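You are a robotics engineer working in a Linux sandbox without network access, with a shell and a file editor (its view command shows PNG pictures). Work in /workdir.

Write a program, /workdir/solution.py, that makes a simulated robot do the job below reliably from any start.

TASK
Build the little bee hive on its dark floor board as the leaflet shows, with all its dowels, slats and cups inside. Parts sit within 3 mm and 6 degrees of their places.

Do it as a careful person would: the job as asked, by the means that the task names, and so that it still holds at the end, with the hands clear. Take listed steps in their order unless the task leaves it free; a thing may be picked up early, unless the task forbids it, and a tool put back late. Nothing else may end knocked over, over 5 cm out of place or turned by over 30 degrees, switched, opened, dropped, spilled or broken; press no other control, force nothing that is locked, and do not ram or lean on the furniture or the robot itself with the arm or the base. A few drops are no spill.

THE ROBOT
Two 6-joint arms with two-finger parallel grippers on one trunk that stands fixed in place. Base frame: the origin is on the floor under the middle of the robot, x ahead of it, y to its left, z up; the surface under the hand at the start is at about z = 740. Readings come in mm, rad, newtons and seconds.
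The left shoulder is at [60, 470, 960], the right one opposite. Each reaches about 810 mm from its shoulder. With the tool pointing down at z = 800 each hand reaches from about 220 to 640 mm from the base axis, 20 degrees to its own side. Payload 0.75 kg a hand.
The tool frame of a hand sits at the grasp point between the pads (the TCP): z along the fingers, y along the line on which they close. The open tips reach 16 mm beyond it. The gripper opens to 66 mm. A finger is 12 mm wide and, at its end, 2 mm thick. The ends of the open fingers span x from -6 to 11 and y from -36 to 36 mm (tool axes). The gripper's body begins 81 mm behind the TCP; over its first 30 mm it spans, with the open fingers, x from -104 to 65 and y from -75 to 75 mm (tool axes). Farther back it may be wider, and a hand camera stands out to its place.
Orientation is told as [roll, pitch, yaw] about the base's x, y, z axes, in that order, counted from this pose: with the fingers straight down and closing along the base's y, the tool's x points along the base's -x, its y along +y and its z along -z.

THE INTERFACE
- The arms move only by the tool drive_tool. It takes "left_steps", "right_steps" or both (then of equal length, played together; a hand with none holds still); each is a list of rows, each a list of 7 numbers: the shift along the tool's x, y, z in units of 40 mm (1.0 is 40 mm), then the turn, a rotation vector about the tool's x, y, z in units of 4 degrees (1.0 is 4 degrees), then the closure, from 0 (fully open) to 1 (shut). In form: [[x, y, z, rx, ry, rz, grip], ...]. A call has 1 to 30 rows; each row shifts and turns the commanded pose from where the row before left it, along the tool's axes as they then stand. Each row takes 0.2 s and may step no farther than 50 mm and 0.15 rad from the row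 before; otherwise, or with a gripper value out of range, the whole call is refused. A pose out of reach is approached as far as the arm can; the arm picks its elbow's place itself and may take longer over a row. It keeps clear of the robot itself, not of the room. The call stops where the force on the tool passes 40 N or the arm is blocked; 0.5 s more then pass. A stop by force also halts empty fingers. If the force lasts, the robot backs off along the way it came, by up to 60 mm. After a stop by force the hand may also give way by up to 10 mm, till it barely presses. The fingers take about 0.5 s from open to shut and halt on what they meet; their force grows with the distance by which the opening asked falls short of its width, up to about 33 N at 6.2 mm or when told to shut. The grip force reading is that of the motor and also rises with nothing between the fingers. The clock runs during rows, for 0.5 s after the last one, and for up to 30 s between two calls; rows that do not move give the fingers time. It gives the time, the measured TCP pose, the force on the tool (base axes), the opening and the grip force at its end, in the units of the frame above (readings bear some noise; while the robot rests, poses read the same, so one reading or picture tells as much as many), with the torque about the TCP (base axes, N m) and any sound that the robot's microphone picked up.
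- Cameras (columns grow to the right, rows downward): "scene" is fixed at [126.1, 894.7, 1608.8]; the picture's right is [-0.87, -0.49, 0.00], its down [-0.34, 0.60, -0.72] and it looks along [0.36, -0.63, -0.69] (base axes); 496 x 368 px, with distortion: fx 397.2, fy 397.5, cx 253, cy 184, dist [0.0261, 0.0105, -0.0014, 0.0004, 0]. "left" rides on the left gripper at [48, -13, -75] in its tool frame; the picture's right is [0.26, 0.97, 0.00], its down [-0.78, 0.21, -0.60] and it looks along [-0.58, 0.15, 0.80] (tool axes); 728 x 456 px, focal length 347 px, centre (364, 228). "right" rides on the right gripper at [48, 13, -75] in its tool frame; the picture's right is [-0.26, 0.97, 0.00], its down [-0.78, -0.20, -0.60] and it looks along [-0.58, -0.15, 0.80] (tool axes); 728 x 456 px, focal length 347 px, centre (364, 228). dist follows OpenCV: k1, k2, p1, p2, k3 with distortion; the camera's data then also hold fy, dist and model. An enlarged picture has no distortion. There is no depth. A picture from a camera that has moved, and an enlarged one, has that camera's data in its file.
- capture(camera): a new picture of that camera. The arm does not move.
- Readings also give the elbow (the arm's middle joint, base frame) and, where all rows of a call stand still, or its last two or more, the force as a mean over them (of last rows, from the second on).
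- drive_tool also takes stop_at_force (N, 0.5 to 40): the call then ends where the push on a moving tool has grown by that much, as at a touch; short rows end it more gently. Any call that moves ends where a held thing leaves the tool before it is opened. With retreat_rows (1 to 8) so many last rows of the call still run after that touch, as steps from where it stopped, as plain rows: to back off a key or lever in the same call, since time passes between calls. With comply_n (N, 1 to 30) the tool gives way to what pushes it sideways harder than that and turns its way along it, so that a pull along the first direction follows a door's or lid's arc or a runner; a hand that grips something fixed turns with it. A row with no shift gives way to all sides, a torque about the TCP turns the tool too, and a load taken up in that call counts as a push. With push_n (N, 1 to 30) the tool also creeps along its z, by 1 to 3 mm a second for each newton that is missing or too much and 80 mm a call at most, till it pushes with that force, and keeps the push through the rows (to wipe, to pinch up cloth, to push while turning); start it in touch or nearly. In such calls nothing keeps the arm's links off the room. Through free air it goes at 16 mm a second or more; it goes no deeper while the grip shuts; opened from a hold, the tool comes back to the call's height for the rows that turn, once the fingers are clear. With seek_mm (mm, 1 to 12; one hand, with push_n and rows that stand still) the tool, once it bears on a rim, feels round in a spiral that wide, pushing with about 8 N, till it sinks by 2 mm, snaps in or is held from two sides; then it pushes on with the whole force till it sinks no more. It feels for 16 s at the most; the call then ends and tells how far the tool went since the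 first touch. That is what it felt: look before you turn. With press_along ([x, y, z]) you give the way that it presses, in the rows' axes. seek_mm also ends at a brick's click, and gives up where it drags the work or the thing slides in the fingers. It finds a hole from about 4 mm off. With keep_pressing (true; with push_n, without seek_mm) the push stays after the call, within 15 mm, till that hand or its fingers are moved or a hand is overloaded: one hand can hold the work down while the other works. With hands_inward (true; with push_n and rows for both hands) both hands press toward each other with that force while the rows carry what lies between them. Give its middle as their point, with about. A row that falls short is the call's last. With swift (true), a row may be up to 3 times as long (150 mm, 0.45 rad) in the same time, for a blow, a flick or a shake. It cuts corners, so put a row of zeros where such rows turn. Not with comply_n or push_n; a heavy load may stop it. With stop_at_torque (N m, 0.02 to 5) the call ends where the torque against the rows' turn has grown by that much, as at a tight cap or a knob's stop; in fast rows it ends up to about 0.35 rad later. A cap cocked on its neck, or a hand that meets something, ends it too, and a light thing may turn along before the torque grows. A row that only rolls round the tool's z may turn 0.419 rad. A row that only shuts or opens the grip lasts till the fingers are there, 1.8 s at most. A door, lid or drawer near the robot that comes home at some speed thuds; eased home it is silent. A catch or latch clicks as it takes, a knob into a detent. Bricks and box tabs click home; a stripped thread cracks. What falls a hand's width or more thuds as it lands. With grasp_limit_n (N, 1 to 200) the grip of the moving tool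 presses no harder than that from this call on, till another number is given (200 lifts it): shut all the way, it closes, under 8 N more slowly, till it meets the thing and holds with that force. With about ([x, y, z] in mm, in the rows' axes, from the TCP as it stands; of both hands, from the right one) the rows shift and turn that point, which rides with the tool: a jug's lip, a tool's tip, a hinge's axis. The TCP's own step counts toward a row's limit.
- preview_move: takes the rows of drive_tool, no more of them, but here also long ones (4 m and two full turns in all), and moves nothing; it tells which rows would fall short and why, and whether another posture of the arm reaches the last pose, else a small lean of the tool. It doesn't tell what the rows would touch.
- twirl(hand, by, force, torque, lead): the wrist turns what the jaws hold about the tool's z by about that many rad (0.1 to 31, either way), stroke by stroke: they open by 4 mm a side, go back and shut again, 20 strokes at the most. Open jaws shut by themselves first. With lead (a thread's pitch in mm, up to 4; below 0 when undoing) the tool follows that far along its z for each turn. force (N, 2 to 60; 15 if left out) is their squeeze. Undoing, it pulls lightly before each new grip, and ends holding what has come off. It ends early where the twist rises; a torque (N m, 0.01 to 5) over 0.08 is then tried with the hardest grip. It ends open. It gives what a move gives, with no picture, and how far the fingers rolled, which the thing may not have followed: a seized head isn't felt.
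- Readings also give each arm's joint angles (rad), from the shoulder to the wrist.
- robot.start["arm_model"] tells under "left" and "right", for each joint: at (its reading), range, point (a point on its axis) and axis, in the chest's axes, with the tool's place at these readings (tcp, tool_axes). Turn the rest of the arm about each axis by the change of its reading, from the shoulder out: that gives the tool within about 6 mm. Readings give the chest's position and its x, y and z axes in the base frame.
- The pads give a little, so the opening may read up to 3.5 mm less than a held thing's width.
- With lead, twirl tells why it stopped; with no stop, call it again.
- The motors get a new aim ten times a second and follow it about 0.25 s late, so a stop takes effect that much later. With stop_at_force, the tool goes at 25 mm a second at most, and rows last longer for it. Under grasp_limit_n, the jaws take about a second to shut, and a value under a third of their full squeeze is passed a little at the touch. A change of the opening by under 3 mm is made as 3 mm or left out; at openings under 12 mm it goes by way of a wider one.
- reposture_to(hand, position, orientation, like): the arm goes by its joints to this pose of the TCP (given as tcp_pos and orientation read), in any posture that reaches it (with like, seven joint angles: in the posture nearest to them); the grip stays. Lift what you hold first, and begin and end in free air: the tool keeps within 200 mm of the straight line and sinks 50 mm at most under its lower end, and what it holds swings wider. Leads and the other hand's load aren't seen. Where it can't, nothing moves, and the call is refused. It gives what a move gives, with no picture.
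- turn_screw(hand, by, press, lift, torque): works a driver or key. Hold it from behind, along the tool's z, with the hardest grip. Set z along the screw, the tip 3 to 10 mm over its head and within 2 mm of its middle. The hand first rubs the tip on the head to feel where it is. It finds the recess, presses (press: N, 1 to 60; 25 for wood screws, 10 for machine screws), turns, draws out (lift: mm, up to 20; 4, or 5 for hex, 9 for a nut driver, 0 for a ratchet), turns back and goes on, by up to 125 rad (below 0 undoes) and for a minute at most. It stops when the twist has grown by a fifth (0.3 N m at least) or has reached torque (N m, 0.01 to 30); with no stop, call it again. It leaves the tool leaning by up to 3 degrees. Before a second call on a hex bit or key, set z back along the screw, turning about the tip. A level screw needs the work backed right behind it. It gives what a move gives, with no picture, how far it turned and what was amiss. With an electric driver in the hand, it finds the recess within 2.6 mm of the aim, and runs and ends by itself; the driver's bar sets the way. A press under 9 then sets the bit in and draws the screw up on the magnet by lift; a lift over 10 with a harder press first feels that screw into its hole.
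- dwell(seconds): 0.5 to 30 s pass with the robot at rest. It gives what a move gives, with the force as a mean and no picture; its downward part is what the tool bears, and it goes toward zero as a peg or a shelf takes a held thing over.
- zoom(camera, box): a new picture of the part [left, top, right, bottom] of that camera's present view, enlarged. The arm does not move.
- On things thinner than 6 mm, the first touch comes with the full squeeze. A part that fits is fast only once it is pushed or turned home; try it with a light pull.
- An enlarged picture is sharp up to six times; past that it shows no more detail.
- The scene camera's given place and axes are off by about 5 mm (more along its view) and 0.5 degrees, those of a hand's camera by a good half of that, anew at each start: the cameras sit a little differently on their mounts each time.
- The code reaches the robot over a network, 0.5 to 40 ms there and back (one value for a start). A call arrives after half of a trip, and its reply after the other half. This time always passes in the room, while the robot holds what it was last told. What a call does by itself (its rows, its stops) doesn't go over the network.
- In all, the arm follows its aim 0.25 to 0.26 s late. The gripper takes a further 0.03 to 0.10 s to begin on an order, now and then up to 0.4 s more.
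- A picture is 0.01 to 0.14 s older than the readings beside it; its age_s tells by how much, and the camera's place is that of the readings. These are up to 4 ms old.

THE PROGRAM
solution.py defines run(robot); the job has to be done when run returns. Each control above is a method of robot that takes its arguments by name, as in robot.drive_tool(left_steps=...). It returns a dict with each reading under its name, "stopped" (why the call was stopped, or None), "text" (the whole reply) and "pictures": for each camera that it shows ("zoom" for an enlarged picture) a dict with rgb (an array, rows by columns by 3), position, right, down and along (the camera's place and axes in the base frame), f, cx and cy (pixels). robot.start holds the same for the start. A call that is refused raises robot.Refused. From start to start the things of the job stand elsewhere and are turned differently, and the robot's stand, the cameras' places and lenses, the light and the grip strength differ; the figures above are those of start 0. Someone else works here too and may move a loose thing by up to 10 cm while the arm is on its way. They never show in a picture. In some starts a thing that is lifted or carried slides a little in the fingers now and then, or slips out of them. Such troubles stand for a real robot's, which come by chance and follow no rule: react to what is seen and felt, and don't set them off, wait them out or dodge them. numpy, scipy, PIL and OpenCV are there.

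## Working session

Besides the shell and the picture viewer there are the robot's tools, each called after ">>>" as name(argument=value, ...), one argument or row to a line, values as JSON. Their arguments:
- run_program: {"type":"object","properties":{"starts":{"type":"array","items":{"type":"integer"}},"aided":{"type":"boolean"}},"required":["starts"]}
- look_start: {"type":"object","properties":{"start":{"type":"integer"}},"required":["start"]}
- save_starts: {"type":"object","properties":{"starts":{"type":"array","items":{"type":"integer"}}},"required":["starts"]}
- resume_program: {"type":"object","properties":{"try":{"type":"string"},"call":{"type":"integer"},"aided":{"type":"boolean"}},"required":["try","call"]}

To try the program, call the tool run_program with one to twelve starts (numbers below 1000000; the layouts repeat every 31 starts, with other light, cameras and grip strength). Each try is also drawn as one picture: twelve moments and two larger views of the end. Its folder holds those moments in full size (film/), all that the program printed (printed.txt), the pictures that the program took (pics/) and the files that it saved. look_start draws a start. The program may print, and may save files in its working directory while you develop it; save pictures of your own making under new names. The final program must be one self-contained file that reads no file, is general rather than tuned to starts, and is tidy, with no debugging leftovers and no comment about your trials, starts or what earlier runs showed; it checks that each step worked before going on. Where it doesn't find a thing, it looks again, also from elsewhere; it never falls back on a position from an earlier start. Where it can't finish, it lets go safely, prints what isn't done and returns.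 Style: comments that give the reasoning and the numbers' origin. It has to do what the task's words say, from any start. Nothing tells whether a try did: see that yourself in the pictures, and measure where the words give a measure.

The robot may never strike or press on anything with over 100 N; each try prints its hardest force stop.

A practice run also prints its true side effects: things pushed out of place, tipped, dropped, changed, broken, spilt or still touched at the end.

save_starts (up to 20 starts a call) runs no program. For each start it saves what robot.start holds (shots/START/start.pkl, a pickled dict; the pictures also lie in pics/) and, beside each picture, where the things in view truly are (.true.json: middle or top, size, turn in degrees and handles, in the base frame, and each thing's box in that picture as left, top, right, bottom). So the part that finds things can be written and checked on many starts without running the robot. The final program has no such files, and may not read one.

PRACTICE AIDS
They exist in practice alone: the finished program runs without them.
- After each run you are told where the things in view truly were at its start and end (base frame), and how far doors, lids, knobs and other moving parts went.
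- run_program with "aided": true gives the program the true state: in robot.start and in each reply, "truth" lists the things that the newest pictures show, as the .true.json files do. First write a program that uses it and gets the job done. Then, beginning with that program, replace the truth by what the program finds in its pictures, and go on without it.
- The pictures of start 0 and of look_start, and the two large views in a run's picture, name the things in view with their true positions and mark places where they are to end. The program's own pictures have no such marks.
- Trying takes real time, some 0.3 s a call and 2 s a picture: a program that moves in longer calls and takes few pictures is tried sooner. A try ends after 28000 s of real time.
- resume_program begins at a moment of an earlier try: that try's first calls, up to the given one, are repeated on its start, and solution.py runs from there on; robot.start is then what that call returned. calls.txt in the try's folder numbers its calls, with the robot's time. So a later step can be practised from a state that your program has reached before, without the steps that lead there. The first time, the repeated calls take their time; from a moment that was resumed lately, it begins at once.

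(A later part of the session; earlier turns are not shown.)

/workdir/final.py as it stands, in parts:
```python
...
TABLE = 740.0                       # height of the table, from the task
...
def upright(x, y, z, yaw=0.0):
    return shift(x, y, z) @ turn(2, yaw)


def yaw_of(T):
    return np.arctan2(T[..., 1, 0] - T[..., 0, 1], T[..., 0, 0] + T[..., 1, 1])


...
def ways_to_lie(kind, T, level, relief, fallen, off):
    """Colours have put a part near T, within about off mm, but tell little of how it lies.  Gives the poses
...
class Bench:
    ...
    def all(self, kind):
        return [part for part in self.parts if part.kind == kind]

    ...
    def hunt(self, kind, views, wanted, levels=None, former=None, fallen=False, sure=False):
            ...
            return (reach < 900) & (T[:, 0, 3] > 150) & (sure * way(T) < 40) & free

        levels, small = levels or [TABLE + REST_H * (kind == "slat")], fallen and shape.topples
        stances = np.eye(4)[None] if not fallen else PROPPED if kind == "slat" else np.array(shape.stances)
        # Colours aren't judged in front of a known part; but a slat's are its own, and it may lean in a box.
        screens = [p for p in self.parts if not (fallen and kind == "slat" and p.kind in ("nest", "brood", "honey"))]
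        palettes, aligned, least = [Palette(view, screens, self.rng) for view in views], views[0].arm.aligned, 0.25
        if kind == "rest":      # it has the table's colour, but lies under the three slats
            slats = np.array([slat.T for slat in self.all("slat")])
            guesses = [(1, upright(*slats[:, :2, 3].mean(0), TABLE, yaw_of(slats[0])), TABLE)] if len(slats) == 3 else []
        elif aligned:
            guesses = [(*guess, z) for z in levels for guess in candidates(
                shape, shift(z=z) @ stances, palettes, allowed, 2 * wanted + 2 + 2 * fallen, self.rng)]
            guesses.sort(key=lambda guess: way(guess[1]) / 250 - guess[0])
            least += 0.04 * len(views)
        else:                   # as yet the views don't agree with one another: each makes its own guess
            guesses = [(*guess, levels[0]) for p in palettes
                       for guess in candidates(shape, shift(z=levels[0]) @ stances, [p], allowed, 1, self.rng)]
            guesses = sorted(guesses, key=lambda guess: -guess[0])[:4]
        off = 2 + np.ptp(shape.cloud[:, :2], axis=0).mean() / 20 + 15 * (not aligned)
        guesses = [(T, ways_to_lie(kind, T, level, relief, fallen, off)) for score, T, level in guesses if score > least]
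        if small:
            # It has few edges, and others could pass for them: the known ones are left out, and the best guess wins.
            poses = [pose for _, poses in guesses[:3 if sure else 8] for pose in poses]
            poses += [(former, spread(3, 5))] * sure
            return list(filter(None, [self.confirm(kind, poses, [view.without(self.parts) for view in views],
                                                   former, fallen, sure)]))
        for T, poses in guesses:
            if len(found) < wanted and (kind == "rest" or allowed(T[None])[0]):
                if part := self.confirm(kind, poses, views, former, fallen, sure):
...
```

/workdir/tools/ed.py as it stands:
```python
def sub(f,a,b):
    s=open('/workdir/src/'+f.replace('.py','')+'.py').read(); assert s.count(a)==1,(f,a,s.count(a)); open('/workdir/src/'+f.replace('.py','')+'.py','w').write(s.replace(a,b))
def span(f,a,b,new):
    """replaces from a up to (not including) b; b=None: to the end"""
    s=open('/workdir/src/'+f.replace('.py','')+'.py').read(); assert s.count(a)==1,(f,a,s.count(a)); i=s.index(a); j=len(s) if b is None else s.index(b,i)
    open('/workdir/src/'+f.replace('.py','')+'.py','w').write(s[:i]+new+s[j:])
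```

```bash
cd /workdir && cat src/h_plan.py
```

```text
# ---------------------------------------------------------------------------------------------
# Planning: which hand takes a part how, where it sets it down on the way, and the arm's route
# ---------------------------------------------------------------------------------------------

def filled(corners, pitch):
    """Points about pitch apart throughout the convex hull of the corners, the corners among them."""
    s = np.linspace(0, 1, 25)[:, None, None, None]
    points = np.vstack([corners, (s * corners + (1 - s) * corners[:, None]).reshape(-1, 3)])
    return np.vstack([corners, points[np.unique(np.round(points / pitch), axis=0, return_index=True)[1]]])


def shell(corners, pitch):
    """Points on the faces of a block."""
    points = grid(*np.c_[corners.min(0), corners.max(0)].ravel(), pitch)
    return points[((points == corners.min(0)) | (points == corners.max(0))).any(1)]


FINGER_CLOUD = np.vstack([filled(FINGER[0], 6), filled(FINGER[1], 16)])
BODY_CLOUD = np.vstack([shell(corners, 20) for corners in BODY])


def finger_cloud(gap):
    return np.vstack([(FINGER_CLOUD + [0, gap / 2, 0]) * [1, k, 1] for k in (-1, 1)])


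def hand_cloud(arm):
    """Points all over the hand and under what it holds, in the tool frame."""
    held = [apply(arm.held.local, arm.held.shape.cloud)] if arm.held else []
    return np.vstack([finger_cloud(arm.gap), BODY_CLOUD, *held])


TILTS = rad([-20, -10, 0, 10, 20, 28, 35, 41, 46, 50, 54])


class Handling:
    """How a kind of part is taken.

    The fingers close level, across a width, at one of the places (x, y and the heading of the
    tool's tilt), and their lowest corner stays at one of the heights lows; the pads bear on the part
    inset mm from their tips.  The part looks the same in so many turns about its upright axis.
    """

    def __init__(self, kind, width, places, lows, inset, turns, kg=0.0):
        self.width, self.opening, self.kg = width, width + 14, kg
        self.turns, self.fingers = turn(2, np.arange(turns) * 2 * np.pi / turns), finger_cloud(self.opening)
        x, y, heading, cost, tilt, low = np.array([(*place, tilt, low) for place in places for tilt in TILTS
                                                   for low in lows]).T
        R = pointing(heading, tilt)
        G = pose(R, np.c_[x, y, 0 * x] - R @ [TIP_X, 0, TIP_Z - inset])
        G[:, 2, 3] += low - apply(G, FINGER[0])[..., 2].min(1)
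        alone = Relief([piece + [500, 0, TABLE] for piece in SHAPES[kind].pieces])
        fits = alone.headroom(shift(500, 0, TABLE) @ G, BODY_CLOUD, 4) > 4
        # Tilted a little, the camera gets the best look under the fingers; a deep grasp holds best.
        self.grasps, self.costs = G[fits], (cost + ((tilt - 0.25) / 0.6) ** 2 + (low - min(lows)) / 2)[fits]
        self.half_blind = tilt[fits] > rad(40)      # the camera then sees little of what lies under the part


class Righting:
    """How a toppled part is taken: across its x, y or z (axis 0, 1, 2), at a place xs and the height z in its
    frame, from any side round about and as deeply as the table allows.  The tool can tilt by 40 degrees one
    way and by 50 the other before it meets the table, so a leg can turn the part by a quarter."""

    turns, kg = np.eye(4)[None], 0.0

    def __init__(self, axis, width, z, insets, xs=(0,)):
        self.width, self.opening, self.fingers = width, width + 14, finger_cloud(width + 14)
        heading, tilt, inset, x = np.array(list(itertools.product((0, np.pi), rad(range(0, 360, 10)), insets, xs))).T
        R = [rot(2, np.pi / 2), np.eye(3), rot(0, np.pi / 2)][axis] @ pointing(heading, tilt)
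        self.grasps = shift(x, 0, z) @ pose(R) @ shift(-TIP_X, 0, inset - TIP_Z)
        self.costs = (max(insets) - inset) / 2 + (x != 0)


def walls(at, quarters, costs=(0, 0, 0, 0), nearer=(0, 22)):
    """Places on walls this far from the middle, counted from the one at the back.  A place nearer
    to the hand than the wall's middle gains reach, but the weight then twists the pads."""
    return [(at * np.cos(a) - d * np.cos(heading), at * np.sin(a) - d * np.sin(heading), heading, costs[k] + d / 6)
            for k in quarters for a in [k * np.pi / 2] for heading in (a - np.pi / 2, a + np.pi / 2) for d in nearer]


MIDDLE, AROUND = [(0, 0, 0, 0)], 24
HANDLING = {kind: Handling(kind, *how) for kind, how in dict(
    nest=(20, walls(70, range(4), (1, 0, 1, 0)), [NEST_H - 24], 14, 1, 0.3),    # notched walls hold less well
    brood=(20, walls(70, range(4)), [BROOD_H - 24], 14, 1, 0.25),
    honey=(20, walls(70, range(4)), [HONEY_H - 24], 14, 1, 0.3),
    lid=(17, walls(50, (0,)), [LID_TOP + 2.5], 8, 2, 0.26),
    plate=(5, walls(0, (0,), nearer=(0,)), [41], 4, 1),
    slat=(12, [(x, 0, 0, abs(x) / 40 + 6 * (abs(x) > 50)) for x in (0, -20, -35, -62, 62)], [2.5], 4, 2),
    dowel=(10, MIDDLE, [18], 5, AROUND),
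    cup=(28, MIDDLE, [12, 15, 18], 6, AROUND),      # tilted fingers have little room in the honey box
    bung=(24, MIDDLE, [17], 5, AROUND)).items()}
SPINS = HANDLING["dowel"].turns
# The poses in which a toppled part looks the same, and the ways to take it.  A dowel that has rolled
# against something can still be taken by its ends.
RIGHTING = dict(
    dowel=(np.vstack([SPINS, SPINS @ shift(z=30) @ turn(0, np.pi)]),
           [Righting(1, 10, 15, (4, 1.5)), Righting(2, 30, 15, (2,), xs=(0, 3))]),
    slat=(SPINS[:1], [Righting(2, 8, 4, (3,), xs=(0, -45, 45))]),
    cup=(SPINS, [Righting(1, 28, 14, (7,))]),
    bung=(SPINS, [Righting(1, 24, 21, (6, 2))]),
    plate=(SPINS[:1], [Righting(1, 40, 25, (5, 1.5, -1.5)), Righting(0, 5, 40, (6,))]))
RELAY_COST = 4.0
LEVER = 80.0            # a box's turn counts by how far it moves the dowels, which are about this far out


def awkwardness(arm, hand, T, relief, lift, daring=False):
    """For tool poses, how near they come to the arm's limits and to things; inf if too near.
    With daring, a pose that leaves next to no room only costs as much as three relays."""
    near = (norm(T[:, :3, 3] - HAND * T[:, :3, 2] - arm.base.T[:3, 3], axis=1) < 610) & (T[:, 2, 2] < -0.3)
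    room = np.full(len(T), -1.0)
    room[near] = np.minimum(*(slack(arm.joints_for(shift(z=z) @ T[near])) for z in (0, lift)))
    cost = np.where(room > 0.02, 3 * np.maximum(1 - room / 0.35, 0) ** 2, np.inf)
    cost += 30 * T[:, 2, 1] ** 2        # the fingers should close level
    tight = 3 * RELAY_COST if daring else np.inf
    limits = [(hand, 2, 0.5, tight), (BODY_CLOUD, 10, 5, tight), (hand, 7, 0.5, 1.5), (BODY_CLOUD, 20, 18, 1.5)]
    for cloud, margin, least, penalty in [(hand, 0, -1, np.inf), (BODY_CLOUD, 4, 1, np.inf)] * daring + limits:
        left = np.flatnonzero(np.isfinite(cost))
        cost[left[relief.headroom(T[left], cloud, margin) < least]] += penalty
    return cost


class Stances:
    """What each hold (a hand and a grasp) costs with the part at each of some poses, at the best
    of the turns that look the same."""

    def __init__(self, arms, how, poses, relief, lift=30, holds=True, daring=False):
        self.poses = poses[:, None] @ how.turns
        costs = np.full((*self.poses.shape[:2], len(arms), len(how.grasps)), np.inf)
        for k, tried in enumerate(np.broadcast_to(holds, costs[0, 0].size).reshape(len(arms), -1)):
            T = self.poses[:, :, None] @ how.grasps[tried]
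            cost = awkwardness(arms[k], how.fingers, T.reshape(-1, 4, 4), relief, lift, daring)
            costs[:, :, k, tried] = cost.reshape(T.shape[:3]) + how.costs[tried]
        costs = costs.reshape(*self.poses.shape[:2], -1)
        self.turn, self.cost = costs.argmin(1), costs.min(1)

    def pose(self, place, hold):
        return self.poses[place, self.turn[place, hold]]


class Leg:
    """One pick and place: the hand, the tool's pose on the part, and the part's pose at the end."""

    def __init__(self, arm, how, grasp, end, final, cost):
        self.arm, self.how, self.grasp, self.end, self.final, self.cost = arm, how, grasp, end, final, cost


def free_spots(bench, part, relief):
    """Poses at which the part would stand free on the table, and a cost for those with little room."""
    how, corners = HANDLING[part.kind], np.vstack(part.shape.pieces)
    size = np.ptp(corners[:, :2], axis=0).min()
    spots = grid(200, 750, -650, 750, TABLE, TABLE, 12 if size > 100 else 24)
    spots = spots[bench.outside(spots) < -35]
    spots = spots[relief.height(spots, int(size / 2) + 8) == TABLE]
    yaws = yaw_of(bench.all("floor")[0].T) + np.arange(AROUND // len(how.turns)) * 2 * np.pi / AROUND
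    T = (pose(p=spots)[:, None] @ turn(2, yaws)).reshape(-1, 4, 4)
    foot = grid(*np.c_[corners.min(0), corners.max(0)][:2].ravel(), 0, 0, 12)
    T = T[relief.headroom(T, foot, 10) >= 0]
    # Where few turns fit, a pose is rare and comes first; among the rest, chance thins them out.
    _, spot, fits = np.unique(T[:, :2, 3], axis=0, return_inverse=True, return_counts=True)
    T = T[np.argsort(fits[spot.ravel()] * bench.rng.random(len(T)))]
    return T, np.where(relief.headroom(T, foot, 22) >= 0, 0, 1.5)


def plan_leg(bench, part, goal, lift, relays=2, chance=0):
    """The first leg of the cheapest way to bring the part to the goal.  Chance adds up to so
    much to the cost of each hold, so that one that has failed isn't tried over and over; and the
    more has failed, the more a good view at the goal is worth."""
    arms, how, relief = list(bench.arms.values()), HANDLING[part.kind], bench.relief([part])
    start = Stances(arms, how, part.T[None], relief, daring=True)
    start.cost += chance * bench.rng.random(start.cost.shape)
    end = Stances(arms, how, goal[None], relief, lift, daring=True)
    end.cost += chance * RELAY_COST * np.tile(how.half_blind, len(arms))
    to_go, via = end.cost[0], np.full(end.cost.shape[1], -1)
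    for count in range(1, relays + 1):
        if (start.cost[0] + to_go).min() <= count * RELAY_COST + 3 * count - 2 + start.cost.min() + end.cost.min():
            break
        holds = np.isfinite(start.cost[0]) | np.isfinite(end.cost[0]) | (count > 1)
        spots, tight = (x[:300000 // len(how.turns) // holds.sum()] for x in free_spots(bench, part, relief))
        if len(spots):
            spots, to_go, via = Stances(arms, how, spots, relief, holds=holds), end.cost[0], 0 * via - 1
            for _ in range(count):
                onward = spots.cost + (RELAY_COST + tight + (spots.cost + to_go).min(1))[:, None]
                via = np.where(onward.min(0) < to_go, onward.argmin(0), via)
                to_go = np.minimum(onward.min(0), to_go)
    hold = np.argmin(start.cost[0] + to_go)
    cost = start.cost[0, hold] + to_go[hold]
    if not np.isfinite(cost):
        raise Trouble("no hand can bring the %s to its place" % part.kind)
    # The grasp is told on the part as it is known, so the end is turned back by as much.
    spin = inv(part.T) @ start.pose(0, hold)
    there = end.pose(0, hold) if via[hold] < 0 else spots.pose(via[hold], hold)
    arm, grasp = divmod(hold, len(how.grasps))
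    return Leg(arms[arm], how, spin @ how.grasps[grasp], there @ inv(spin), via[hold] < 0, cost)


def plan_righting(bench, part, chance):
    """The first leg of the cheapest way to stand a toppled part up, if there is a way, and the one of the
    part's look-alike poses that it starts from.  On the way it may be laid down twice, in any stance."""
    def costs_at(poses, daring=False):
        return np.hstack([Stances(arms, how, poses, relief, daring=daring).cost for how in hows])

    arms, relief, rng = list(bench.arms.values()), bench.relief([part]), bench.rng
    alike, hows = RIGHTING[part.kind]
    start, spots = costs_at(part.T @ alike, daring=True), free_spots(bench, part, relief)[0]
    if np.isfinite(start).any() and len(spots):
        spots = rng.choice(spots, 1500) @ turn(2, rng.uniform(0, 7, 1500)) @ rng.choice(part.shape.stances, 1500)
        extra = np.where(relief.headroom(spots, part.shape.cloud, 15) > -1, 0, np.inf)
        costs = costs_at(spots) + (extra + norm(spots[:, :3, 3] - part.T[:3, 3], axis=1) / 200)[:, None]
        to_go = np.where(lean_of(spots) < part.shape.topples_at, 0, np.inf)[:, None]
        for _ in range(2):
            to_go = np.minimum(to_go, RELAY_COST + (costs + (costs + to_go).min(0)).min(1, keepdims=True))
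        total = start.min(0) + chance * rng.random(costs.shape[1]) + costs + to_go
        spot, hold = np.unravel_index(total.argmin(), total.shape)
        if np.isfinite(total.min()):
            holds = [(arm, how, grasp) for how in hows for arm in arms for grasp in how.grasps]
            return Leg(*holds[hold], spots[spot], False, total.min()), part.T @ alike[start[:, hold].argmin()]


def misfits(boxes, floor):
    """How each box stands against the floor board: x, y, and its turn in mm at LEVER from its middle."""
    T = inv(floor.T) @ np.array([box.T for box in boxes])
    return np.c_[T[:, :2, 3], LEVER * yaw_of(T)]


def lacking(boxes, floor, ways):
    """How far the first box should go along each way.  Those on it ride along and may go too far,
    which matters most toward the back: no hand reaches round to push from there."""
    lack = -misfits(boxes, floor) @ ways.T / (ways * ways).sum(-1)
    return lack[0] - (lack[0] - lack.min(0)) * np.where(ways[..., 0] > 0.5, 0.5, 0.15)


def plan_nudge(bench, boxes, floor):
    """The best push of the shut fingertips on a side of the first box, if one is worth while.  Gives
    the arm and, in the box's frame, the tool's pose at the touch and the way that the box will go."""
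    side, along, swing, tilt = np.array(list(itertools.product(
        rad([0, 90, 180, 270]), range(-60, 61, 20), rad(range(-60, 61, 12)), rad(range(20, 75, 10))))).T
    # Pushed off its middle, a box turns too: its friction acts about 90 mm out.
    box, ways = boxes[0], np.c_[np.cos(side), np.sin(side), -along * LEVER / 90 ** 2]
    gain = lacking(boxes, floor, ways) * norm(ways, axis=1)
    R, corners = pointing(swing, tilt), np.vstack(fingers(0))
    ahead = R[:, 0] @ corners.T
    leads = ahead.max(1) > ahead[:, corners[:, 2] < TIP_Z].max(1) + 6       # only the very tips may touch
    tip = (R @ corners[ahead.argmax(1), :, None])[..., 0]
    face = turn(2, side) @ shift(-80, along, box.shape.blocks[0, :, 2].mean())
    good = np.flatnonzero(leads & (gain > 1.1))
    near = box.T @ (face @ shift(x=-5) @ pose(R, -tip))[good]
    options = [(cost + abs(swing[k]) - 3 * gain[k], k, arm) for arm in bench.arms.values()
               for k, cost in zip(good, awkwardness(arm, finger_cloud(0), near, bench.relief(), 30)) if cost < np.inf]
    if options:
        _, k, arm = min(options, key=lambda option: option[0])
        note("NUDGE", box.kind, arm.hand, np.degrees([side[k], swing[k], tilt[k]]), along[k], "gain %.1f" % gain[k])
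        return arm, face[k] @ pose(R[k], -tip[k]), ways[k]


def route(bench, arm, goal, relief):
    """Joint angles to pass on the way to the goal's: straight, or by way of poses farther up and in."""
    cloud = hand_cloud(arm)

    def retreats(q):
        T = arm.tool_at(q)
        out = (T[:3, 3] - arm.base.T[:3, 3]) * [1, 1, 0]
        moves = [up * UP - back * out / norm(out) for up in (30, 50, 80, 120, 180, 250)
                 for back in (-60, 0, 50, 120, 200) if norm(out) - back > 230]
        found = arm.joints_for(pose(p=np.reshape(moves, (-1, 3))) @ T)
        return [q, *found[(slack(found) > 0) & (np.abs(found - q).max(1) < 1.3)]]

    def length(a, b):
        return norm((b - a) * [450, 450, 300, 150, 150, 100])

    def burden(T):
        """A part is carried level, and no higher or nearer to the table's edge than need be."""
        middle = apply(T, [arm.held.shape.middle])[:, 0]
        fall = apply(T, arm.held.shape.cloud)[..., 2].min(1) - TABLE
        return (8 * np.maximum(lean_of(T) - lean_of(T[[0, -1]]).max() - 0.15, 0) + np.maximum(fall - 80, 0) / 40
                + np.clip(bench.outside(middle) + 100, 0, 150) / 30)

    def risk(a, b):
        """Grows with the way that is spent within 25 mm of something, or so low that a box that has
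        been moved could be met; it is inf if the way touches something."""
        T = arm.tool_at(np.linspace(a, b, int(length(a, b) / 12) + 2))
        if relief.headroom(T[1:-1], cloud, 5).min(initial=9) < 1:
            return np.inf
        low = TABLE + NEST_H + 10 - apply(T, cloud)[..., 2].min(1)
        return length(a, b) * np.mean(np.clip(25 - relief.headroom(T, cloud, 25), 0, 40) + np.clip(low, 0, 10) / 4
                                      + (burden(T @ arm.held.local) if arm.held else 0))

    firsts = [(length(arm.q, q) + risk(arm.q, q), q) for q in retreats(arm.q)]
    lasts = [(length(q, goal) + risk(q, goal), q) for q in retreats(goal)]
    best, way = np.inf, None
    for least, a, b in sorted(((c + d + length(a, b), a, b) for c, a in firsts for d, b in lasts), key=lambda w: w[0]):
        if least < best and (cost := least + risk(a, b)) < best:
            best, way = cost, [a, b, goal]
    if way is None:
        raise Trouble("there is no free way for the %s arm" % arm.hand)
    return way


def vantages(bench, arm, parts, at, distance):
    """Tool poses from which the open hand's camera looks at a point, with their costs: how many mm
    of doubt a picture would leave of the parts' places, and a little for the arm's way.  With no
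    parts given, the steepest views are best: in those, things hide one another least."""
    out = at - arm.base.T[:3, 3]
    heading, tilt, side, row = np.array(list(itertools.product(
        np.arctan2(out[1], out[0]) + rad([-45, 0, 45]), rad(range(-25, 55, 15)), rad([-30, 0, 30]), (-0.45, -0.15)))).T
    R = rot(2, heading) @ rot(1, -tilt) @ rot(0, side) @ DOWN
    ahead = np.c_[0 * row, row, 1 + 0 * row] * (distance / np.hypot(1, row))[:, None]       # in the upper half
    T = pose(R, at - (R @ apply(arm.camera.local, ahead)[..., None])[..., 0])
    q, cloud = arm.joints_for(T), np.vstack([finger_cloud(FULL_GAP), BODY_CLOUD])
    good = (slack(q) > 0.08) & (bench.relief().headroom(T, cloud, 20) > 20)
    near = {p: p.T for p in bench.parts if p in parts or norm(p.T[:3, 3] - at) < 250}

    def doubt(part, T):
        back, size = inv(T @ arm.camera.local), np.ptp(part.shape.points, axis=0).max() / 2
        e = Edges(arm.open_view, part, {p: back @ near[p] for p in near}, 8)
        J = e.slope(back @ near[part]) / e.noise[:, None]
        return np.sqrt(inv(J.T @ J / 4 + np.diag(spread(3, 3) ** -2)).diagonal() @ [1, 1, 4, size ** 2, size ** 2, 0])

    def slant(T):
        return norm((T @ arm.camera.local)[:2, 3] - at[:2]) / distance

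    return [((sum(doubt(part, T) for part in parts) or 4 * slant(T)) + 0.1 * norm(q - arm.q), T)
            for T, q in zip(T[good], q[good])]
```

```bash
cd /workdir && cat tools/stock_test.py | head -60; cat /tmp/t48.py; cat tools/slip_dev.py; cat tools/job_dev.py | head -80
```

```text
import sys; sys.path.insert(0,'/workdir/tools')
from sv import *
off=np.array(eval(os.environ.get('OFF','[0,0]')),float)
for run in sys.argv[1:]:
    w,views=survey_views(run); hv.LOG=open('/tmp/st_%s.log'%run,'w'); t=time.time()
    w.arms['right'].base.local=shift(*off)@w.arms['right'].base.local
    V=sum(views.values(),[]); w.take_stock(V); c=compare(w,true_parts(run)); d=np.median([x[1] for x in c],0)
    print(run,'%.0fs'%(time.time()-t),w.missing(),d.round(),'worst %.1f'%max(norm(x[1]-d) for x in c if norm(x[1]-d)<40),' '.join('%s %.0f,%.0f/%.1f'%(k[:2],*(e-d),a) for k,e,a in c if norm(e-d)>5 or abs(a)>2),flush=True)
import sys; sys.path.insert(0,'/workdir/tools')
from dev import *
hv.LOG=sys.stdout
def load(p):
    w,c,v=Fat(open(p,'rb')).load()
    if isinstance(v,View): v.smooth=cv2.GaussianBlur(v.rgb.astype(np.float32),(0,0),0.8)
    return w,v
def rebind(v,w):
    v.arm=w.arms[v.arm.hand]; v.camera=v.arm.camera; return v
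d='/workdir/runs/047_start336/ck/'
w,v=load(d+'v0234.pkl'); v1=rebind(load(d+'v0229.pkl')[1],w)
w.match(v)
sl=[p for p in w.all('slat') if abs(p.T[0,3]-368)<4 and abs(p.T[1,3]+119)<3][0]
t=time.time(); print(w.locate(sl,sl,[v1,v]),time.time()-t)
t=time.time(); print(w.locate(sl,sl,[v1,v],sure=True),time.time()-t)
for p in w.all('slat'): print(p.T[:3,3],p.built)
nest=w.all('nest')[0]
t=time.time(); leg=plan_leg(w,sl,nest.T@shift(0,0,51),29); print(leg.arm.hand,leg.final,leg.cost,leg.grasp[:3,3],time.time()-t)
# a dowel against the floor board
fl=w.all('floor')[0]; dw=[p for p in w.all('dowel') if not p.built][0]
for x,y,yaw in [(0,106,0),(0,-106,0),(-116,0,90),(40,105.5,0),(102,0,90),(-116,50,80)]:
    w.lay(dw,fl.T@upright(x,y,0,rad(yaw))@dw.shape.stances[1])
    t=time.time(); pl=plan_righting(w,dw,0)
    print((x,y,yaw),pl and (pl[0].arm.hand,pl[0].how.width,round(pl[0].cost,1),np.degrees(lean_of(pl[0].end)),pl[0].end[:3,3],(pl[1]@pl[0].grasp)[:3,2]),round(time.time()-t,1))
for kind in ('cup','plate','bung'):
    p=w.all(kind)[0]
    if p.built: p.built=False
    T0=p.T
    for st in p.shape.stances[1:]:
        w.lay(p,upright(330,20,TABLE,1.0)@st); t=time.time(); pl=plan_righting(w,p,0)
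        print(kind,round(np.degrees(lean_of(st))),pl and (pl[0].arm.hand,pl[0].how.width,round(pl[0].cost,1),np.degrees(lean_of(pl[0].end)).round()),round(time.time()-t,1))
    w.lay(p,T0)
"""practice of the recovery: parts are let fall in mid carry"""
import sys; sys.path.insert(0,'/workdir/tools')
from dev import *
import traceback
rng=np.random.default_rng(startno())
BIG=[k for k,s in enumerate(STEPS) if SHAPES[s[0]].big]; SMALL=[k for k in range(len(STEPS)) if k not in BIG]
DROPS=set(rng.choice(BIG,2,replace=False))|set(rng.choice(SMALL,1))
armed=[None]
pick=hv.Worker.pick; send=hv.Arm.send
def new_pick(self,part,leg):
    pick(self,part,leg)
    if len(self.done) in DROPS and not part.toppled: DROPS.remove(len(self.done)); armed[0]=self
def new_send(arm,rows):
    if armed[0] is None or not arm.held: return send(arm,rows)
    w,armed[0]=armed[0],None
    k=int(rng.integers(2,max(3,min(len(rows)-1,17)))); wide=float(max(0,1-(arm.how.width+16)/66))
    rows=rows[:k]+[r[:6]+[wide] for r in rows[k:k+2]]
    arm.robot.drive_tool(**{arm.hand+'_steps':rows})
    arm.note(arm.robot.drive_tool(**{arm.hand+'_steps':[[0]*6+[1.0]]})); arm.restart(spread(6,0.7))
    r=arm.robot.capture(camera='scene')
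    note('DROPPED',arm.held.kind,'row',k,arm.held.T[:3,3],'gap',arm.gap,[(t['centre'],t['yaw'],t['tilt']) for t in r.get('truth') or [] if KIND.get(t['name'])==arm.held.kind and norm(np.array(t['centre'][:2])-arm.held.T[:2,3])<200])
    hv.save_note(w,'dropped')
    raise Trouble('let fall')
hv.Worker.pick=new_pick; hv.Arm.send=new_send
def run(robot):
    try:
        hv.run(setup(robot))
    except Exception:
        note(traceback.format_exc())
import sys; sys.path.insert(0,'/workdir/tools')
from dev import *
import traceback
def run(robot):
    try:
        hv.run(setup(robot))
    except Exception:
        note(traceback.format_exc())
```

```bash
cd /workdir && cat tools/survey_test.py | head -70; cat tools/build.py tools/final.py; ls runs | tail -30
```

```text
import sys; sys.path.insert(0,'/workdir/tools')
from replay import *
for s in map(int,sys.argv[1:]):
    st,log=pickle.load(open(f'/workdir/runs/{"013" if s not in (4,6,15) else "012"}_start{s}/survey.pkl','rb'))
    class R: start=st; Refused=RuntimeError
    R=R(); b=Bench(R); views=feed(b.belief,b.arms,R,log,8); hv.LOG=open(f'/tmp/h{s}.log','w'); t=time.time()
    for arm in b.arms.values():
        own=[v for v in views if v.arm is arm]
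        for kind in ('nest','brood','honey','lid')[::-SIDE[arm.hand]]:
            if not arm.aligned and not b.all(kind): b.hunt(kind,own,1); b.align(own)
    for kind,n in THINGS.items():
        if n>len(b.all(kind)): got=b.hunt(kind,views,n-len(b.all(kind)))
        if kind=='floor': b.align(views)
    b.find_area(views); tr=truth(s); o=[]
    d=np.median([p.T[:2,3]-T[:2,3] for p in b.parts for k,T in tr if k==p.kind and THINGS[k]==1],0)
    for p in b.parts:
        c=[T for k,T in tr if k==p.kind]
        if c:
            T=min(c,key=lambda T:norm(T[:2,3]-p.T[:2,3])); m={'lid':180,'slat':180}.get(p.kind,360); e=norm(p.T[:2,3]-T[:2,3]-d); a=0 if p.kind in('dowel','cup','bung') else (np.degrees(yaw_of(p.T)-yaw_of(T))+m/2)%m-m/2
            if e>14 or abs(a)>2: o.append('BAD %s@%.0f,%.0f %.0f/%.1f'%(p.kind[:2],*p.T[:2,3],e,a))
        elif p.kind!='tray': o.append('%s@%.0f,%.0f/%.0f'%(p.kind[:2],*(p.T[:2,3]-d),np.degrees(yaw_of(p.T))))
    print(s,'%.0fs'%(time.time()-t),len(b.parts),d.round(),' '.join(o),flush=True)
    pickle.dump(([(p.kind,p.T) for p in b.parts],b.area),open(f'/workdir/shots/layout{s}.pkl','wb'))
import glob,sys
src=''.join(open(f).read() for f in sorted(glob.glob('/workdir/src/[a-z]_*.py')))
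open('/workdir/tools/hive.py','w').write(src+open('/workdir/tools/notes.py').read())
"""writes the self-contained program, without the development notes"""
import glob,re,sys,ast
src=''.join(open(f).read().rstrip('\n')+'\n\n' for f in sorted(glob.glob('/workdir/src/[a-z]_*.py')))
lines=[l for l in src.split('\n') if not re.match(r'\s*(\w+_)?note\(',l) and not l.endswith('# dev')]
src='\n'.join(lines).rstrip('\n')+'\n'
src=re.sub(r'\n{2,}(# -{20,}\n# [^-])',r'\n\n\n\1',src)
ast.parse(src)
for k,l in enumerate(src.split('\n')):
    if len(l)>120: print('long',k+1,len(l),l.strip()[:60])
    if re.search(r'(?<![.\w])(?<!def )(\w+_)?note\(|deg6',l): print('note',k+1,l)
open(sys.argv[1] if len(sys.argv)>1 else '/workdir/final.py','w').write(src); print(src.count('\n'),'lines')
046_start328
046_start329
046_start330
046_start331
046_start332
046_start333
047_start334
047_start335
047_start336
047_start337
047_start338
047_start339
047_start340
047_start341
047_start342
047_start343
047_start344
047_start345
048_start346
048_start347
048_start348
048_start349
048_start350
048_start351
048_start352
048_start353
048_start354
048_start355
048_start356
048_start357
```

```bash
cd /workdir && python3 - <<'E'
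import sys; sys.path.insert(0,'tools')
from ed import *
f='src/g_bench.py'
sub(f,"""            slats = np.array([slat.T for slat in self.all("slat")])
            guesses = [(1, upright(*slats[:, :2, 3].mean(0), TABLE, yaw_of(slats[0])), TABLE)] if len(slats) == 3 else []
""","""            slats = np.array([slat.T for slat in self.all("slat")])
            guesses = [(1, upright(*slats[:, :2, 3].mean(0), TABLE, yaw_of(T)), TABLE) for T in slats[2:]]
""")
sub(f,"""        guesses = [(T, ways_to_lie(kind, T, level, relief, fallen, off)) for score, T, level in guesses if score > least]
""","""        guesses = [(T, ways_to_lie(kind, T, z, relief, fallen, off)) for score, T, z in guesses if score > least]
""")
E
python3 tools/build.py; python3 tools/final.py; (timeout 500 python3 tools/stock_test.py 046_start328 046_start329 046_start330 046_start331 2>&1 | head -20) & (timeout 300 python3 /tmp/t48.py 2>&1 | grep -v '^confirm\|^guesses' | head -40); wait
```

```text
long 1284 121 guesses = [(1, upright(*slats[:, :2, 3].mean(0), TABLE, yaw_
long 1295 121 guesses = [(T, ways_to_lie(kind, T, level, relief, fallen, o
2418 lines
Traceback (most recent call last):
  File "/workdir/tools/stock_test.py", line 5, in <module>
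    w,views=survey_views(run); hv.LOG=open('/tmp/st_%s.log'%run,'w'); t=time.time()
            ~~~~~~~~~~~~^^^^^
  File "/workdir/tools/sv.py", line 13, in survey_views
    a=w.arms[k['camera']]; r['pictures'][a.hand]['rgb']=cv2.imread(pics[n])[:,:,::-1].copy(); R.capture=lambda **kw:r; n+=1
                                                                   ~~~~^^^
IndexError: list index out of range
0   see  ne80/188 li100/74 ho92/262 fl89/110 sl65/80 sl98/50 re84/68 pl82/79 cu81/50 cu78/54
0 guesses slat 18
0 confirm slat [ 348.0 -136.0  752.0] [ 352.0 -137.0  751.0] lean 3 yaw 2 0.98 163 176
0 confirm slat [ 348.0 -132.0  758.0] [ 351.0 -123.0  759.0] lean 90 yaw 1 0.82 64 59
0 confirm slat [ 338.0 -137.0  752.0] [ 351.0 -137.0  751.0] lean 3 yaw 2 0.98 165 177
0 confirm slat [ 338.0 -133.0  758.0] [ 351.0 -123.0  759.0] lean 89 yaw 2 0.83 65 60
0 confirm slat [ 358.0 -136.0  752.0] [ 352.0 -137.0  751.0] lean 3 yaw 2 0.98 164 177
0 confirm slat [ 358.0 -132.0  758.0] [ 351.0 -123.0  759.0] lean 90 yaw 1 0.8 63 58
0 confirm slat [ 328.0 -137.0  752.0] [ 335.0 -137.0  752.0] lean 5 yaw 2 0.73 70 68
0 confirm slat [ 328.0 -133.0  758.0] [ 343.0 -123.0  758.0] lean 90 yaw 3 0.82 58 48
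0 confirm slat [ 368.0 -136.0  752.0] [ 352.0 -137.0  751.0] lean 2 yaw 2 0.98 163 177
0 confirm slat [ 368.0 -132.0  758.0] [ 351.0 -123.0  758.0] lean 90 yaw 0 0.83 64 60
0 confirm slat [ 355.0 -137.0  740.0] [ 353.0 -137.0  743.0] lean 3 yaw -178 0.98 152 159
0 confirm slat [ 355.0 -141.0  746.0] [ 354.0 -131.0  745.0] lean 90 yaw -178 0.87 66 61
0 confirm slat [ 365.0 -136.0  740.0] [ 354.0 -137.0  742.0] lean 2 yaw -178 0.98 152 161
0 confirm slat [ 365.0 -140.0  746.0] [ 355.0 -131.0  744.0] lean 90 yaw -177 0.86 66 61
0 confirm slat [ 345.0 -137.0  740.0] [ 353.0 -137.0  743.0] lean 3 yaw -178 0.98 155 164
0 confirm slat [ 345.0 -141.0  746.0] [ 339.0 -131.0  748.0] lean 90 yaw -178 0.9 63 60
0 confirm slat [ 375.0 -136.0  740.0] [ 376.0 -137.0  741.0] lean 2 yaw -178 0.81 110 109
0 confirm slat [ 375.0 -140.0  746.0] [ 376.0 -130.0  744.0] lean 91 yaw -176 0.66 36 26
0 confirm slat [ 335.0 -138.0  740.0] [ 353.0 -137.0  744.0] lean 3 yaw -178 0.98 155 164
0 confirm slat [ 335.0 -142.0  746.0] [ 337.0 -131.0  747.0] lean 91 yaw -180 0.92 65 62
0 confirm slat [ 377.0 -136.0  774.0] [ 382.0 -135.0  765.0] lean 24 yaw -178 0.65 61 56
0 confirm slat [ 374.0 -140.0  779.0] [ 374.0 -140.0  779.0] lean 90 yaw 151 0.45 -21 -39
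0 confirm slat [ 385.0 -136.0  779.0] [ 390.0 -134.0  775.0] lean 30 yaw -176 0.56 22 7
0 confirm slat [ 382.0 -140.0  784.0] [ 382.0 -140.0  784.0] lean 90 yaw 151 0.48 -8 -24
0 confirm slat [ 368.0 -136.0  769.0] [ 352.0 -138.0  757.0] lean 15 yaw -178 0.92 150 163
0 confirm slat [ 365.0 -140.0  774.0] [ 367.0 -131.0  773.0] lean 91 yaw 159 0.57 20 15
0 confirm slat [ 394.0 -136.0  784.0] [ 396.0 -133.0  780.0] lean 27 yaw -177 0.55 22 13
0 confirm slat [ 391.0 -140.0  789.0] [ 391.0 -140.0  789.0] lean 90 yaw 151 0.45 -15 -32
0 confirm slat [ 359.0 -136.0  764.0] [ 351.0 -137.0  757.0] lean 15 yaw -178 0.93 150 164
0 confirm slat [ 356.0 -140.0  769.0] [ 349.0 -131.0  767.0] lean 90 yaw 161 0.66 38 29
0 confirm slat [ 323.0 -121.0  760.0] [ 323.0 -121.0  760.0] lean 0 yaw 7 0.47 -9 -7
0 confirm slat [ 323.0 -117.0  766.0] [ 323.0 -117.0  766.0] lean 90 yaw 7 0.52 2 -7
0 confirm slat [ 313.0 -122.0  760.0] [ 313.0 -122.0  760.0] lean 0 yaw 7 0.23 -70 -69
0 confirm slat [ 313.0 -118.0  766.0] [ 313.0 -118.0  766.0] lean 90 yaw 7 0.32 -46 -62
0 confirm slat [ 333.0 -120.0  760.0] [ 336.0 -125.0  755.0] lean 2 yaw 2 0.73 58 64
0 confirm slat [ 333.0 -116.0  766.0] [ 335.0 -123.0  764.0] lean 90 yaw 3 0.81 54 50
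0 confirm slat [ 303.0 -123.0  760.0] [ 303.0 -123.0  760.0] lean 0 yaw 7 0.35 -26 -27
0 confirm slat [ 303.0 -119.0  766.0] [ 303.0 -119.0  766.0] lean 90 yaw 7 0.46 -7 -20Traceback (most recent call last):
  File "<stdin>", line 4, in <module>
  File "/workdir/tools/ed.py", line 2, in sub
    s=open('/workdir/src/'+f.replace('.py','')+'.py').read(); assert s.count(a)==1,(f,a,s.count(a)); open('/workdir/src/'+f.replace('.py','')+'.py','w').write(s.replace(a,b))
      ~~~~^^^^^^^^^^^^^^^^^^^^^^^^^^^^^^^^^^^^^^^^^^^
FileNotFoundError: [Errno 2] No such file or directory: '/workdir/src/src/g_bench.py'
```

```bash
cd /workdir && python3 - <<'E'
import sys; sys.path.insert(0,'tools')
from ed import *
f='g_bench'
sub(f,"""            slats = np.array([slat.T for slat in self.all("slat")])
            guesses = [(1, upright(*slats[:, :2, 3].mean(0), TABLE, yaw_of(slats[0])), TABLE)] if len(slats) == 3 else []
""","""            slats = np.array([slat.T for slat in self.all("slat")])
            guesses = [(1, upright(*slats[:, :2, 3].mean(0), TABLE, yaw_of(third)), TABLE) for third in slats[2:]]
""")
sub(f,"""        guesses = [(T, ways_to_lie(kind, T, level, relief, fallen, off)) for score, T, level in guesses if score > least]
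""","""        guesses = [(T, ways_to_lie(kind, T, z, relief, fallen, off)) for score, T, z in guesses if score > least]
""")
E
python3 tools/build.py; python3 tools/final.py; cat tools/sv.py; for r in runs/04[0-8]_start*; do n=$(ls $r/pics 2>/dev/null | wc -l); echo -n "$r:$n "; done | tr ' ' '\n' | awk -F: '$2>20' | head -40 | tr '\n' ' '; df -h /workdir | tail -1
```

```text
2418 lines
"""replay of a run's survey pictures"""
from dev import *
import glob
hv.time.sleep=lambda s:None
def survey_views(run,cls=None):
    d='/workdir/runs/%s/'%run
    class R: start=pickle.load(open('/workdir/shots/0/start.pkl','rb')); Refused=RuntimeError
    R=R(); w=(cls or Builder)(R); pics=[f for f in sorted(glob.glob(d+'pics/*.png'),key=lambda f:int(os.path.basename(f).split('_')[0])) if not os.path.basename(f).startswith('000')]
    views={h:[] for h in SIDE}; n=0
    for c,name,k,r in unpickle(d+'replies.pkl'):
        if name=='drive_tool': w.arms[[x for x in k if x.endswith('_steps')][0][:-6]].note(r)
        else:
            a=w.arms[k['camera']]; r['pictures'][a.hand]['rgb']=cv2.imread(pics[n])[:,:,::-1].copy(); R.capture=lambda **kw:r; n+=1
            if n<=8:
                a.tips.shape=finger_edges(a.gap); f=Fit(a.picture(masked=False),[a.tips])
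                if f.quality()[0]>.6: f.accept()
                else: print('mount fit poor',f.quality())
            else: views[a.hand].append(a.picture())
            if n==32: break
    return w,views
def true_parts(run):
    seen={}
    for c,T in unpickle('/workdir/runs/%s/truth.pkl'%run):
        if c>68: break
        for t in (T['things'] if isinstance(T,dict) else T): seen[(t['name'],tuple(np.round(np.array(t['centre'])/3)))]=t
    return [x for x in map(tpose,seen.values()) if x[0]]
def show(w):
    for a in w.arms.values():
        P=w.belief.P
        print(a.hand,'links',np.degrees(a.links.local),'+-',np.degrees(np.sqrt(P[a.links.index,a.links.index].diagonal())),'base',deg6(between(shoulder(a.hand),a.base.T)),'cam',a.camera.local[:3,3])
def compare(w,tr):
    o=[]
    for p in w.parts:
        c=[T for k,T in tr if k==p.kind]
        if c:
            T=min(c,key=lambda T:norm(T[:2,3]-p.T[:2,3])); m={'lid':180,'slat':180,'rest':180,'tray':90}.get(p.kind,360)
            a=0 if p.kind in('dowel','cup','bung') else (np.degrees(yaw_of(p.T)-yaw_of(T))+m/2)%m-m/2
            o.append((p.kind,p.T[:2,3]-T[:2,3],a))
    return o
runs/048_start346:194 runs/048_start347:404 runs/048_start348:470 runs/048_start349:502 runs/048_start350:188 runs/048_start351:362 runs/048_start352:434 runs/048_start353:294 runs/048_start354:862 runs/048_start355:436 runs/048_start356:420 runs/048_start357:524 /dev/vda        252G   33G   50G  40% /
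```

```bash
cd /workdir && timeout 400 python3 /tmp/t48.py 2>&1 | grep -v ' confirm \| guesses ' | head -40
```

```text
0   see  ne80/188 li100/74 ho92/262 fl89/110 sl65/80 sl98/50 re84/68 pl82/79 cu81/50 cu78/54
0 FOUND slat [-16.5 -17.9  -8.9  -2.2  -0.9  -0.1] [ 352.1 -136.9  751.0] lean 2.4
True 4.197179794311523
0 FOUND slat [  -0.3    0.1    0.8    8.6   -7.0 -179.7] [ 351.8 -136.8  751.8] lean 5.1
True 1.7343885898590088
[ 351.8 -136.8  751.8] False
[ 323.8 -120.6  751.9] False
[489.6 152.7 821.2] True
right False 19.214615445490452 [-62.8   0.0  19.6] 4.39167857170105
(0, 106, 0) ('left', 30, np.float64(22.3), np.float64(90.0), array([464.9, 284.3, 745.0]), array([-0.0, -0.6, -0.8])) 3.1
(0, -106, 0) None 2.8
(-116, 0, 90) ('left', 30, np.float64(25.9), np.float64(90.0), array([427.3, 290.0, 745.0]), array([ 0.7, -0.0, -0.7])) 3.0
(40, 105.5, 0) ('left', 30, np.float64(22.7), np.float64(90.0), array([542.4, 309.9, 745.0]), array([-0.0, -0.6, -0.8])) 2.8
(102, 0, 90) None 0.0
(-116, 50, 80) None 0.1
cup 90 ('right', 28, np.float64(9.5), np.float64(90.0)) 1.2
cup 180 ('left', 28, np.float64(17.7), np.float64(180.0)) 1.2
plate 90 ('left', 40, np.float64(40.9), np.float64(90.0)) 3.3
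plate 41 ('right', 40, np.float64(1.8), np.float64(0.0)) 3.1
plate 119 ('left', 40, np.float64(13.8), np.float64(41.0)) 2.9
plate 90 ('left', 5, np.float64(8.7), np.float64(90.0)) 3.2
plate 90 ('left', 5, np.float64(6.0), np.float64(0.0)) 3.6
bung 90 ('right', 24, np.float64(8.2), np.float64(72.0)) 2.2
bung 72 ('right', 24, np.float64(6.2), np.float64(72.0)) 2.3
bung 180 ('right', 24, np.float64(26.6), np.float64(180.0)) 2.5
```

```bash
cd /workdir && (timeout 280 python3 tools/stock_test.py 048_start346 048_start347 048_start348 048_start349 048_start350 048_start351 2>&1 | head -20) & (cd /workdir; timeout 280 python3 tools/stock_test.py 048_start352 048_start353 048_start354 048_start355 048_start356 048_start357 2>&1 | head -20); wait; cat /workdir/tools/notes.py | head -80
```

```text
048_start346 24s {} [-2.0  0.0] worst 1.8 
048_start347 24s {} [ 5.0 -5.0] worst 7.9 li -6,-3/-0.7 br 8,-2/-0.4 cu -6,-0/0.0
048_start348 24s {} [-6.0  0.0] worst 1.7 
048_start349 24s {} [10.0 -4.0] worst 2.1 
048_start350 24s {} [ 4.0 -0.0] worst 2.4 
048_start351 25s {} [-6.0 -3.0] worst 3.4 
048_start352 25s {} [-6.0  2.0] worst 3.3 
048_start353 25s {} [ 2.0 -2.0] worst 1.9 
048_start354 24s {} [ 6.0 -7.0] worst 7.9 li -7,-3/-0.5 br 6,-1/-0.4 cu -6,1/0.0
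048_start355 25s {} [ 9.0 -5.0] worst 3.6 
048_start356 24s {} [-9.0 -5.0] worst 7.1 li -6,-3/-0.9 br 6,-2/-0.3 ho -4,-3/-0.6 cu -5,-1/0.0 cu -6,0/0.0 bu 6,1/0.0 do 6,2/0.0 do 6,2/0.0
048_start357 25s {} [ 3.0 -3.0] worst 4.5 

import pickle
LOG=None; PICS=None; CALLS=[0,0.]; TAG=['']; MOVES=[]; SAVE=[None]
np.set_printoptions(precision=1,suppress=True,linewidth=190,floatmode='fixed')
def deg6(x): return np.r_[x[:3],np.degrees(x[3:])]
def note(*a):
    if LOG: print('%d'%CALLS[0],*a,file=LOG,flush=True)
def move_note(arm,path,aims,pushes,onward):
    if LOG: pickle.dump(dict(call=CALLS[0],hand=arm.hand,path=np.array(path),aims=np.array(aims),push=pushes,onward=onward,q=arm.q,way=arm.way,learnt=arm.lag.x.copy(),load=arm.how.kg if arm.held else 0,at=apply(arm.held.local,(0,0,20)) if arm.held else None,force=arm.force),open('moves.pkl','ab'))
def save_note(w,tag,extra=None):
    if SAVE[0]: SAVE[0](w,tag,extra)
def fitting_note(f,tag,T=None):
    off=untwist(f.now() if T is None else f.now()@inv(inv(f.place())@T@f.part.local@inv(f.spin)))
    note(' '+tag,deg6(off),'F',f.arm.force,'h %.1f'%f.height())
def state_note(w,view):
    import sys
    f=sys._getframe(2)
    if f.f_code.co_name=='look_in_hand': f=f.f_back
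    TAG[0]=f.f_code.co_name
    if SAVE[0]: SAVE[0](w,None,view)
def picture_note(view,fit,seen):
    note('  see',TAG[0],' '.join('%s%.0f/%d'%(p.kind[:2],100*q,n) for p,(q,n) in seen.items() if n>5))
    if PICS:
        im=view.rgb[:,:,::-1].copy()
        for e in fit.edges if fit else ():
            for (u,v),h in zip(e.uv,e.hits()): cv2.circle(im,(int(u*16),int(v*16)),14,(0,255,0) if h>.4 else (255,0,255),-1,cv2.LINE_AA,4)
        cv2.putText(im,'%d %s'%(CALLS[0],TAG[0]),(4,450),0,.6,(0,255,255),2); cv2.imwrite('%s/%04d.jpg'%(PICS,CALLS[0]),im,[cv2.IMWRITE_JPEG_QUALITY,88])
def checkpoint_note(w):
    k=len(w.done)-1
    if k<0: note('PARTS',' '.join(p.kind for p in w.parts))
    save_note(w,'survey' if k<0 else 'step %d'%k)
    if hasattr(w.robot,'limit'): w.robot.limit=CALLS[0]+500
```

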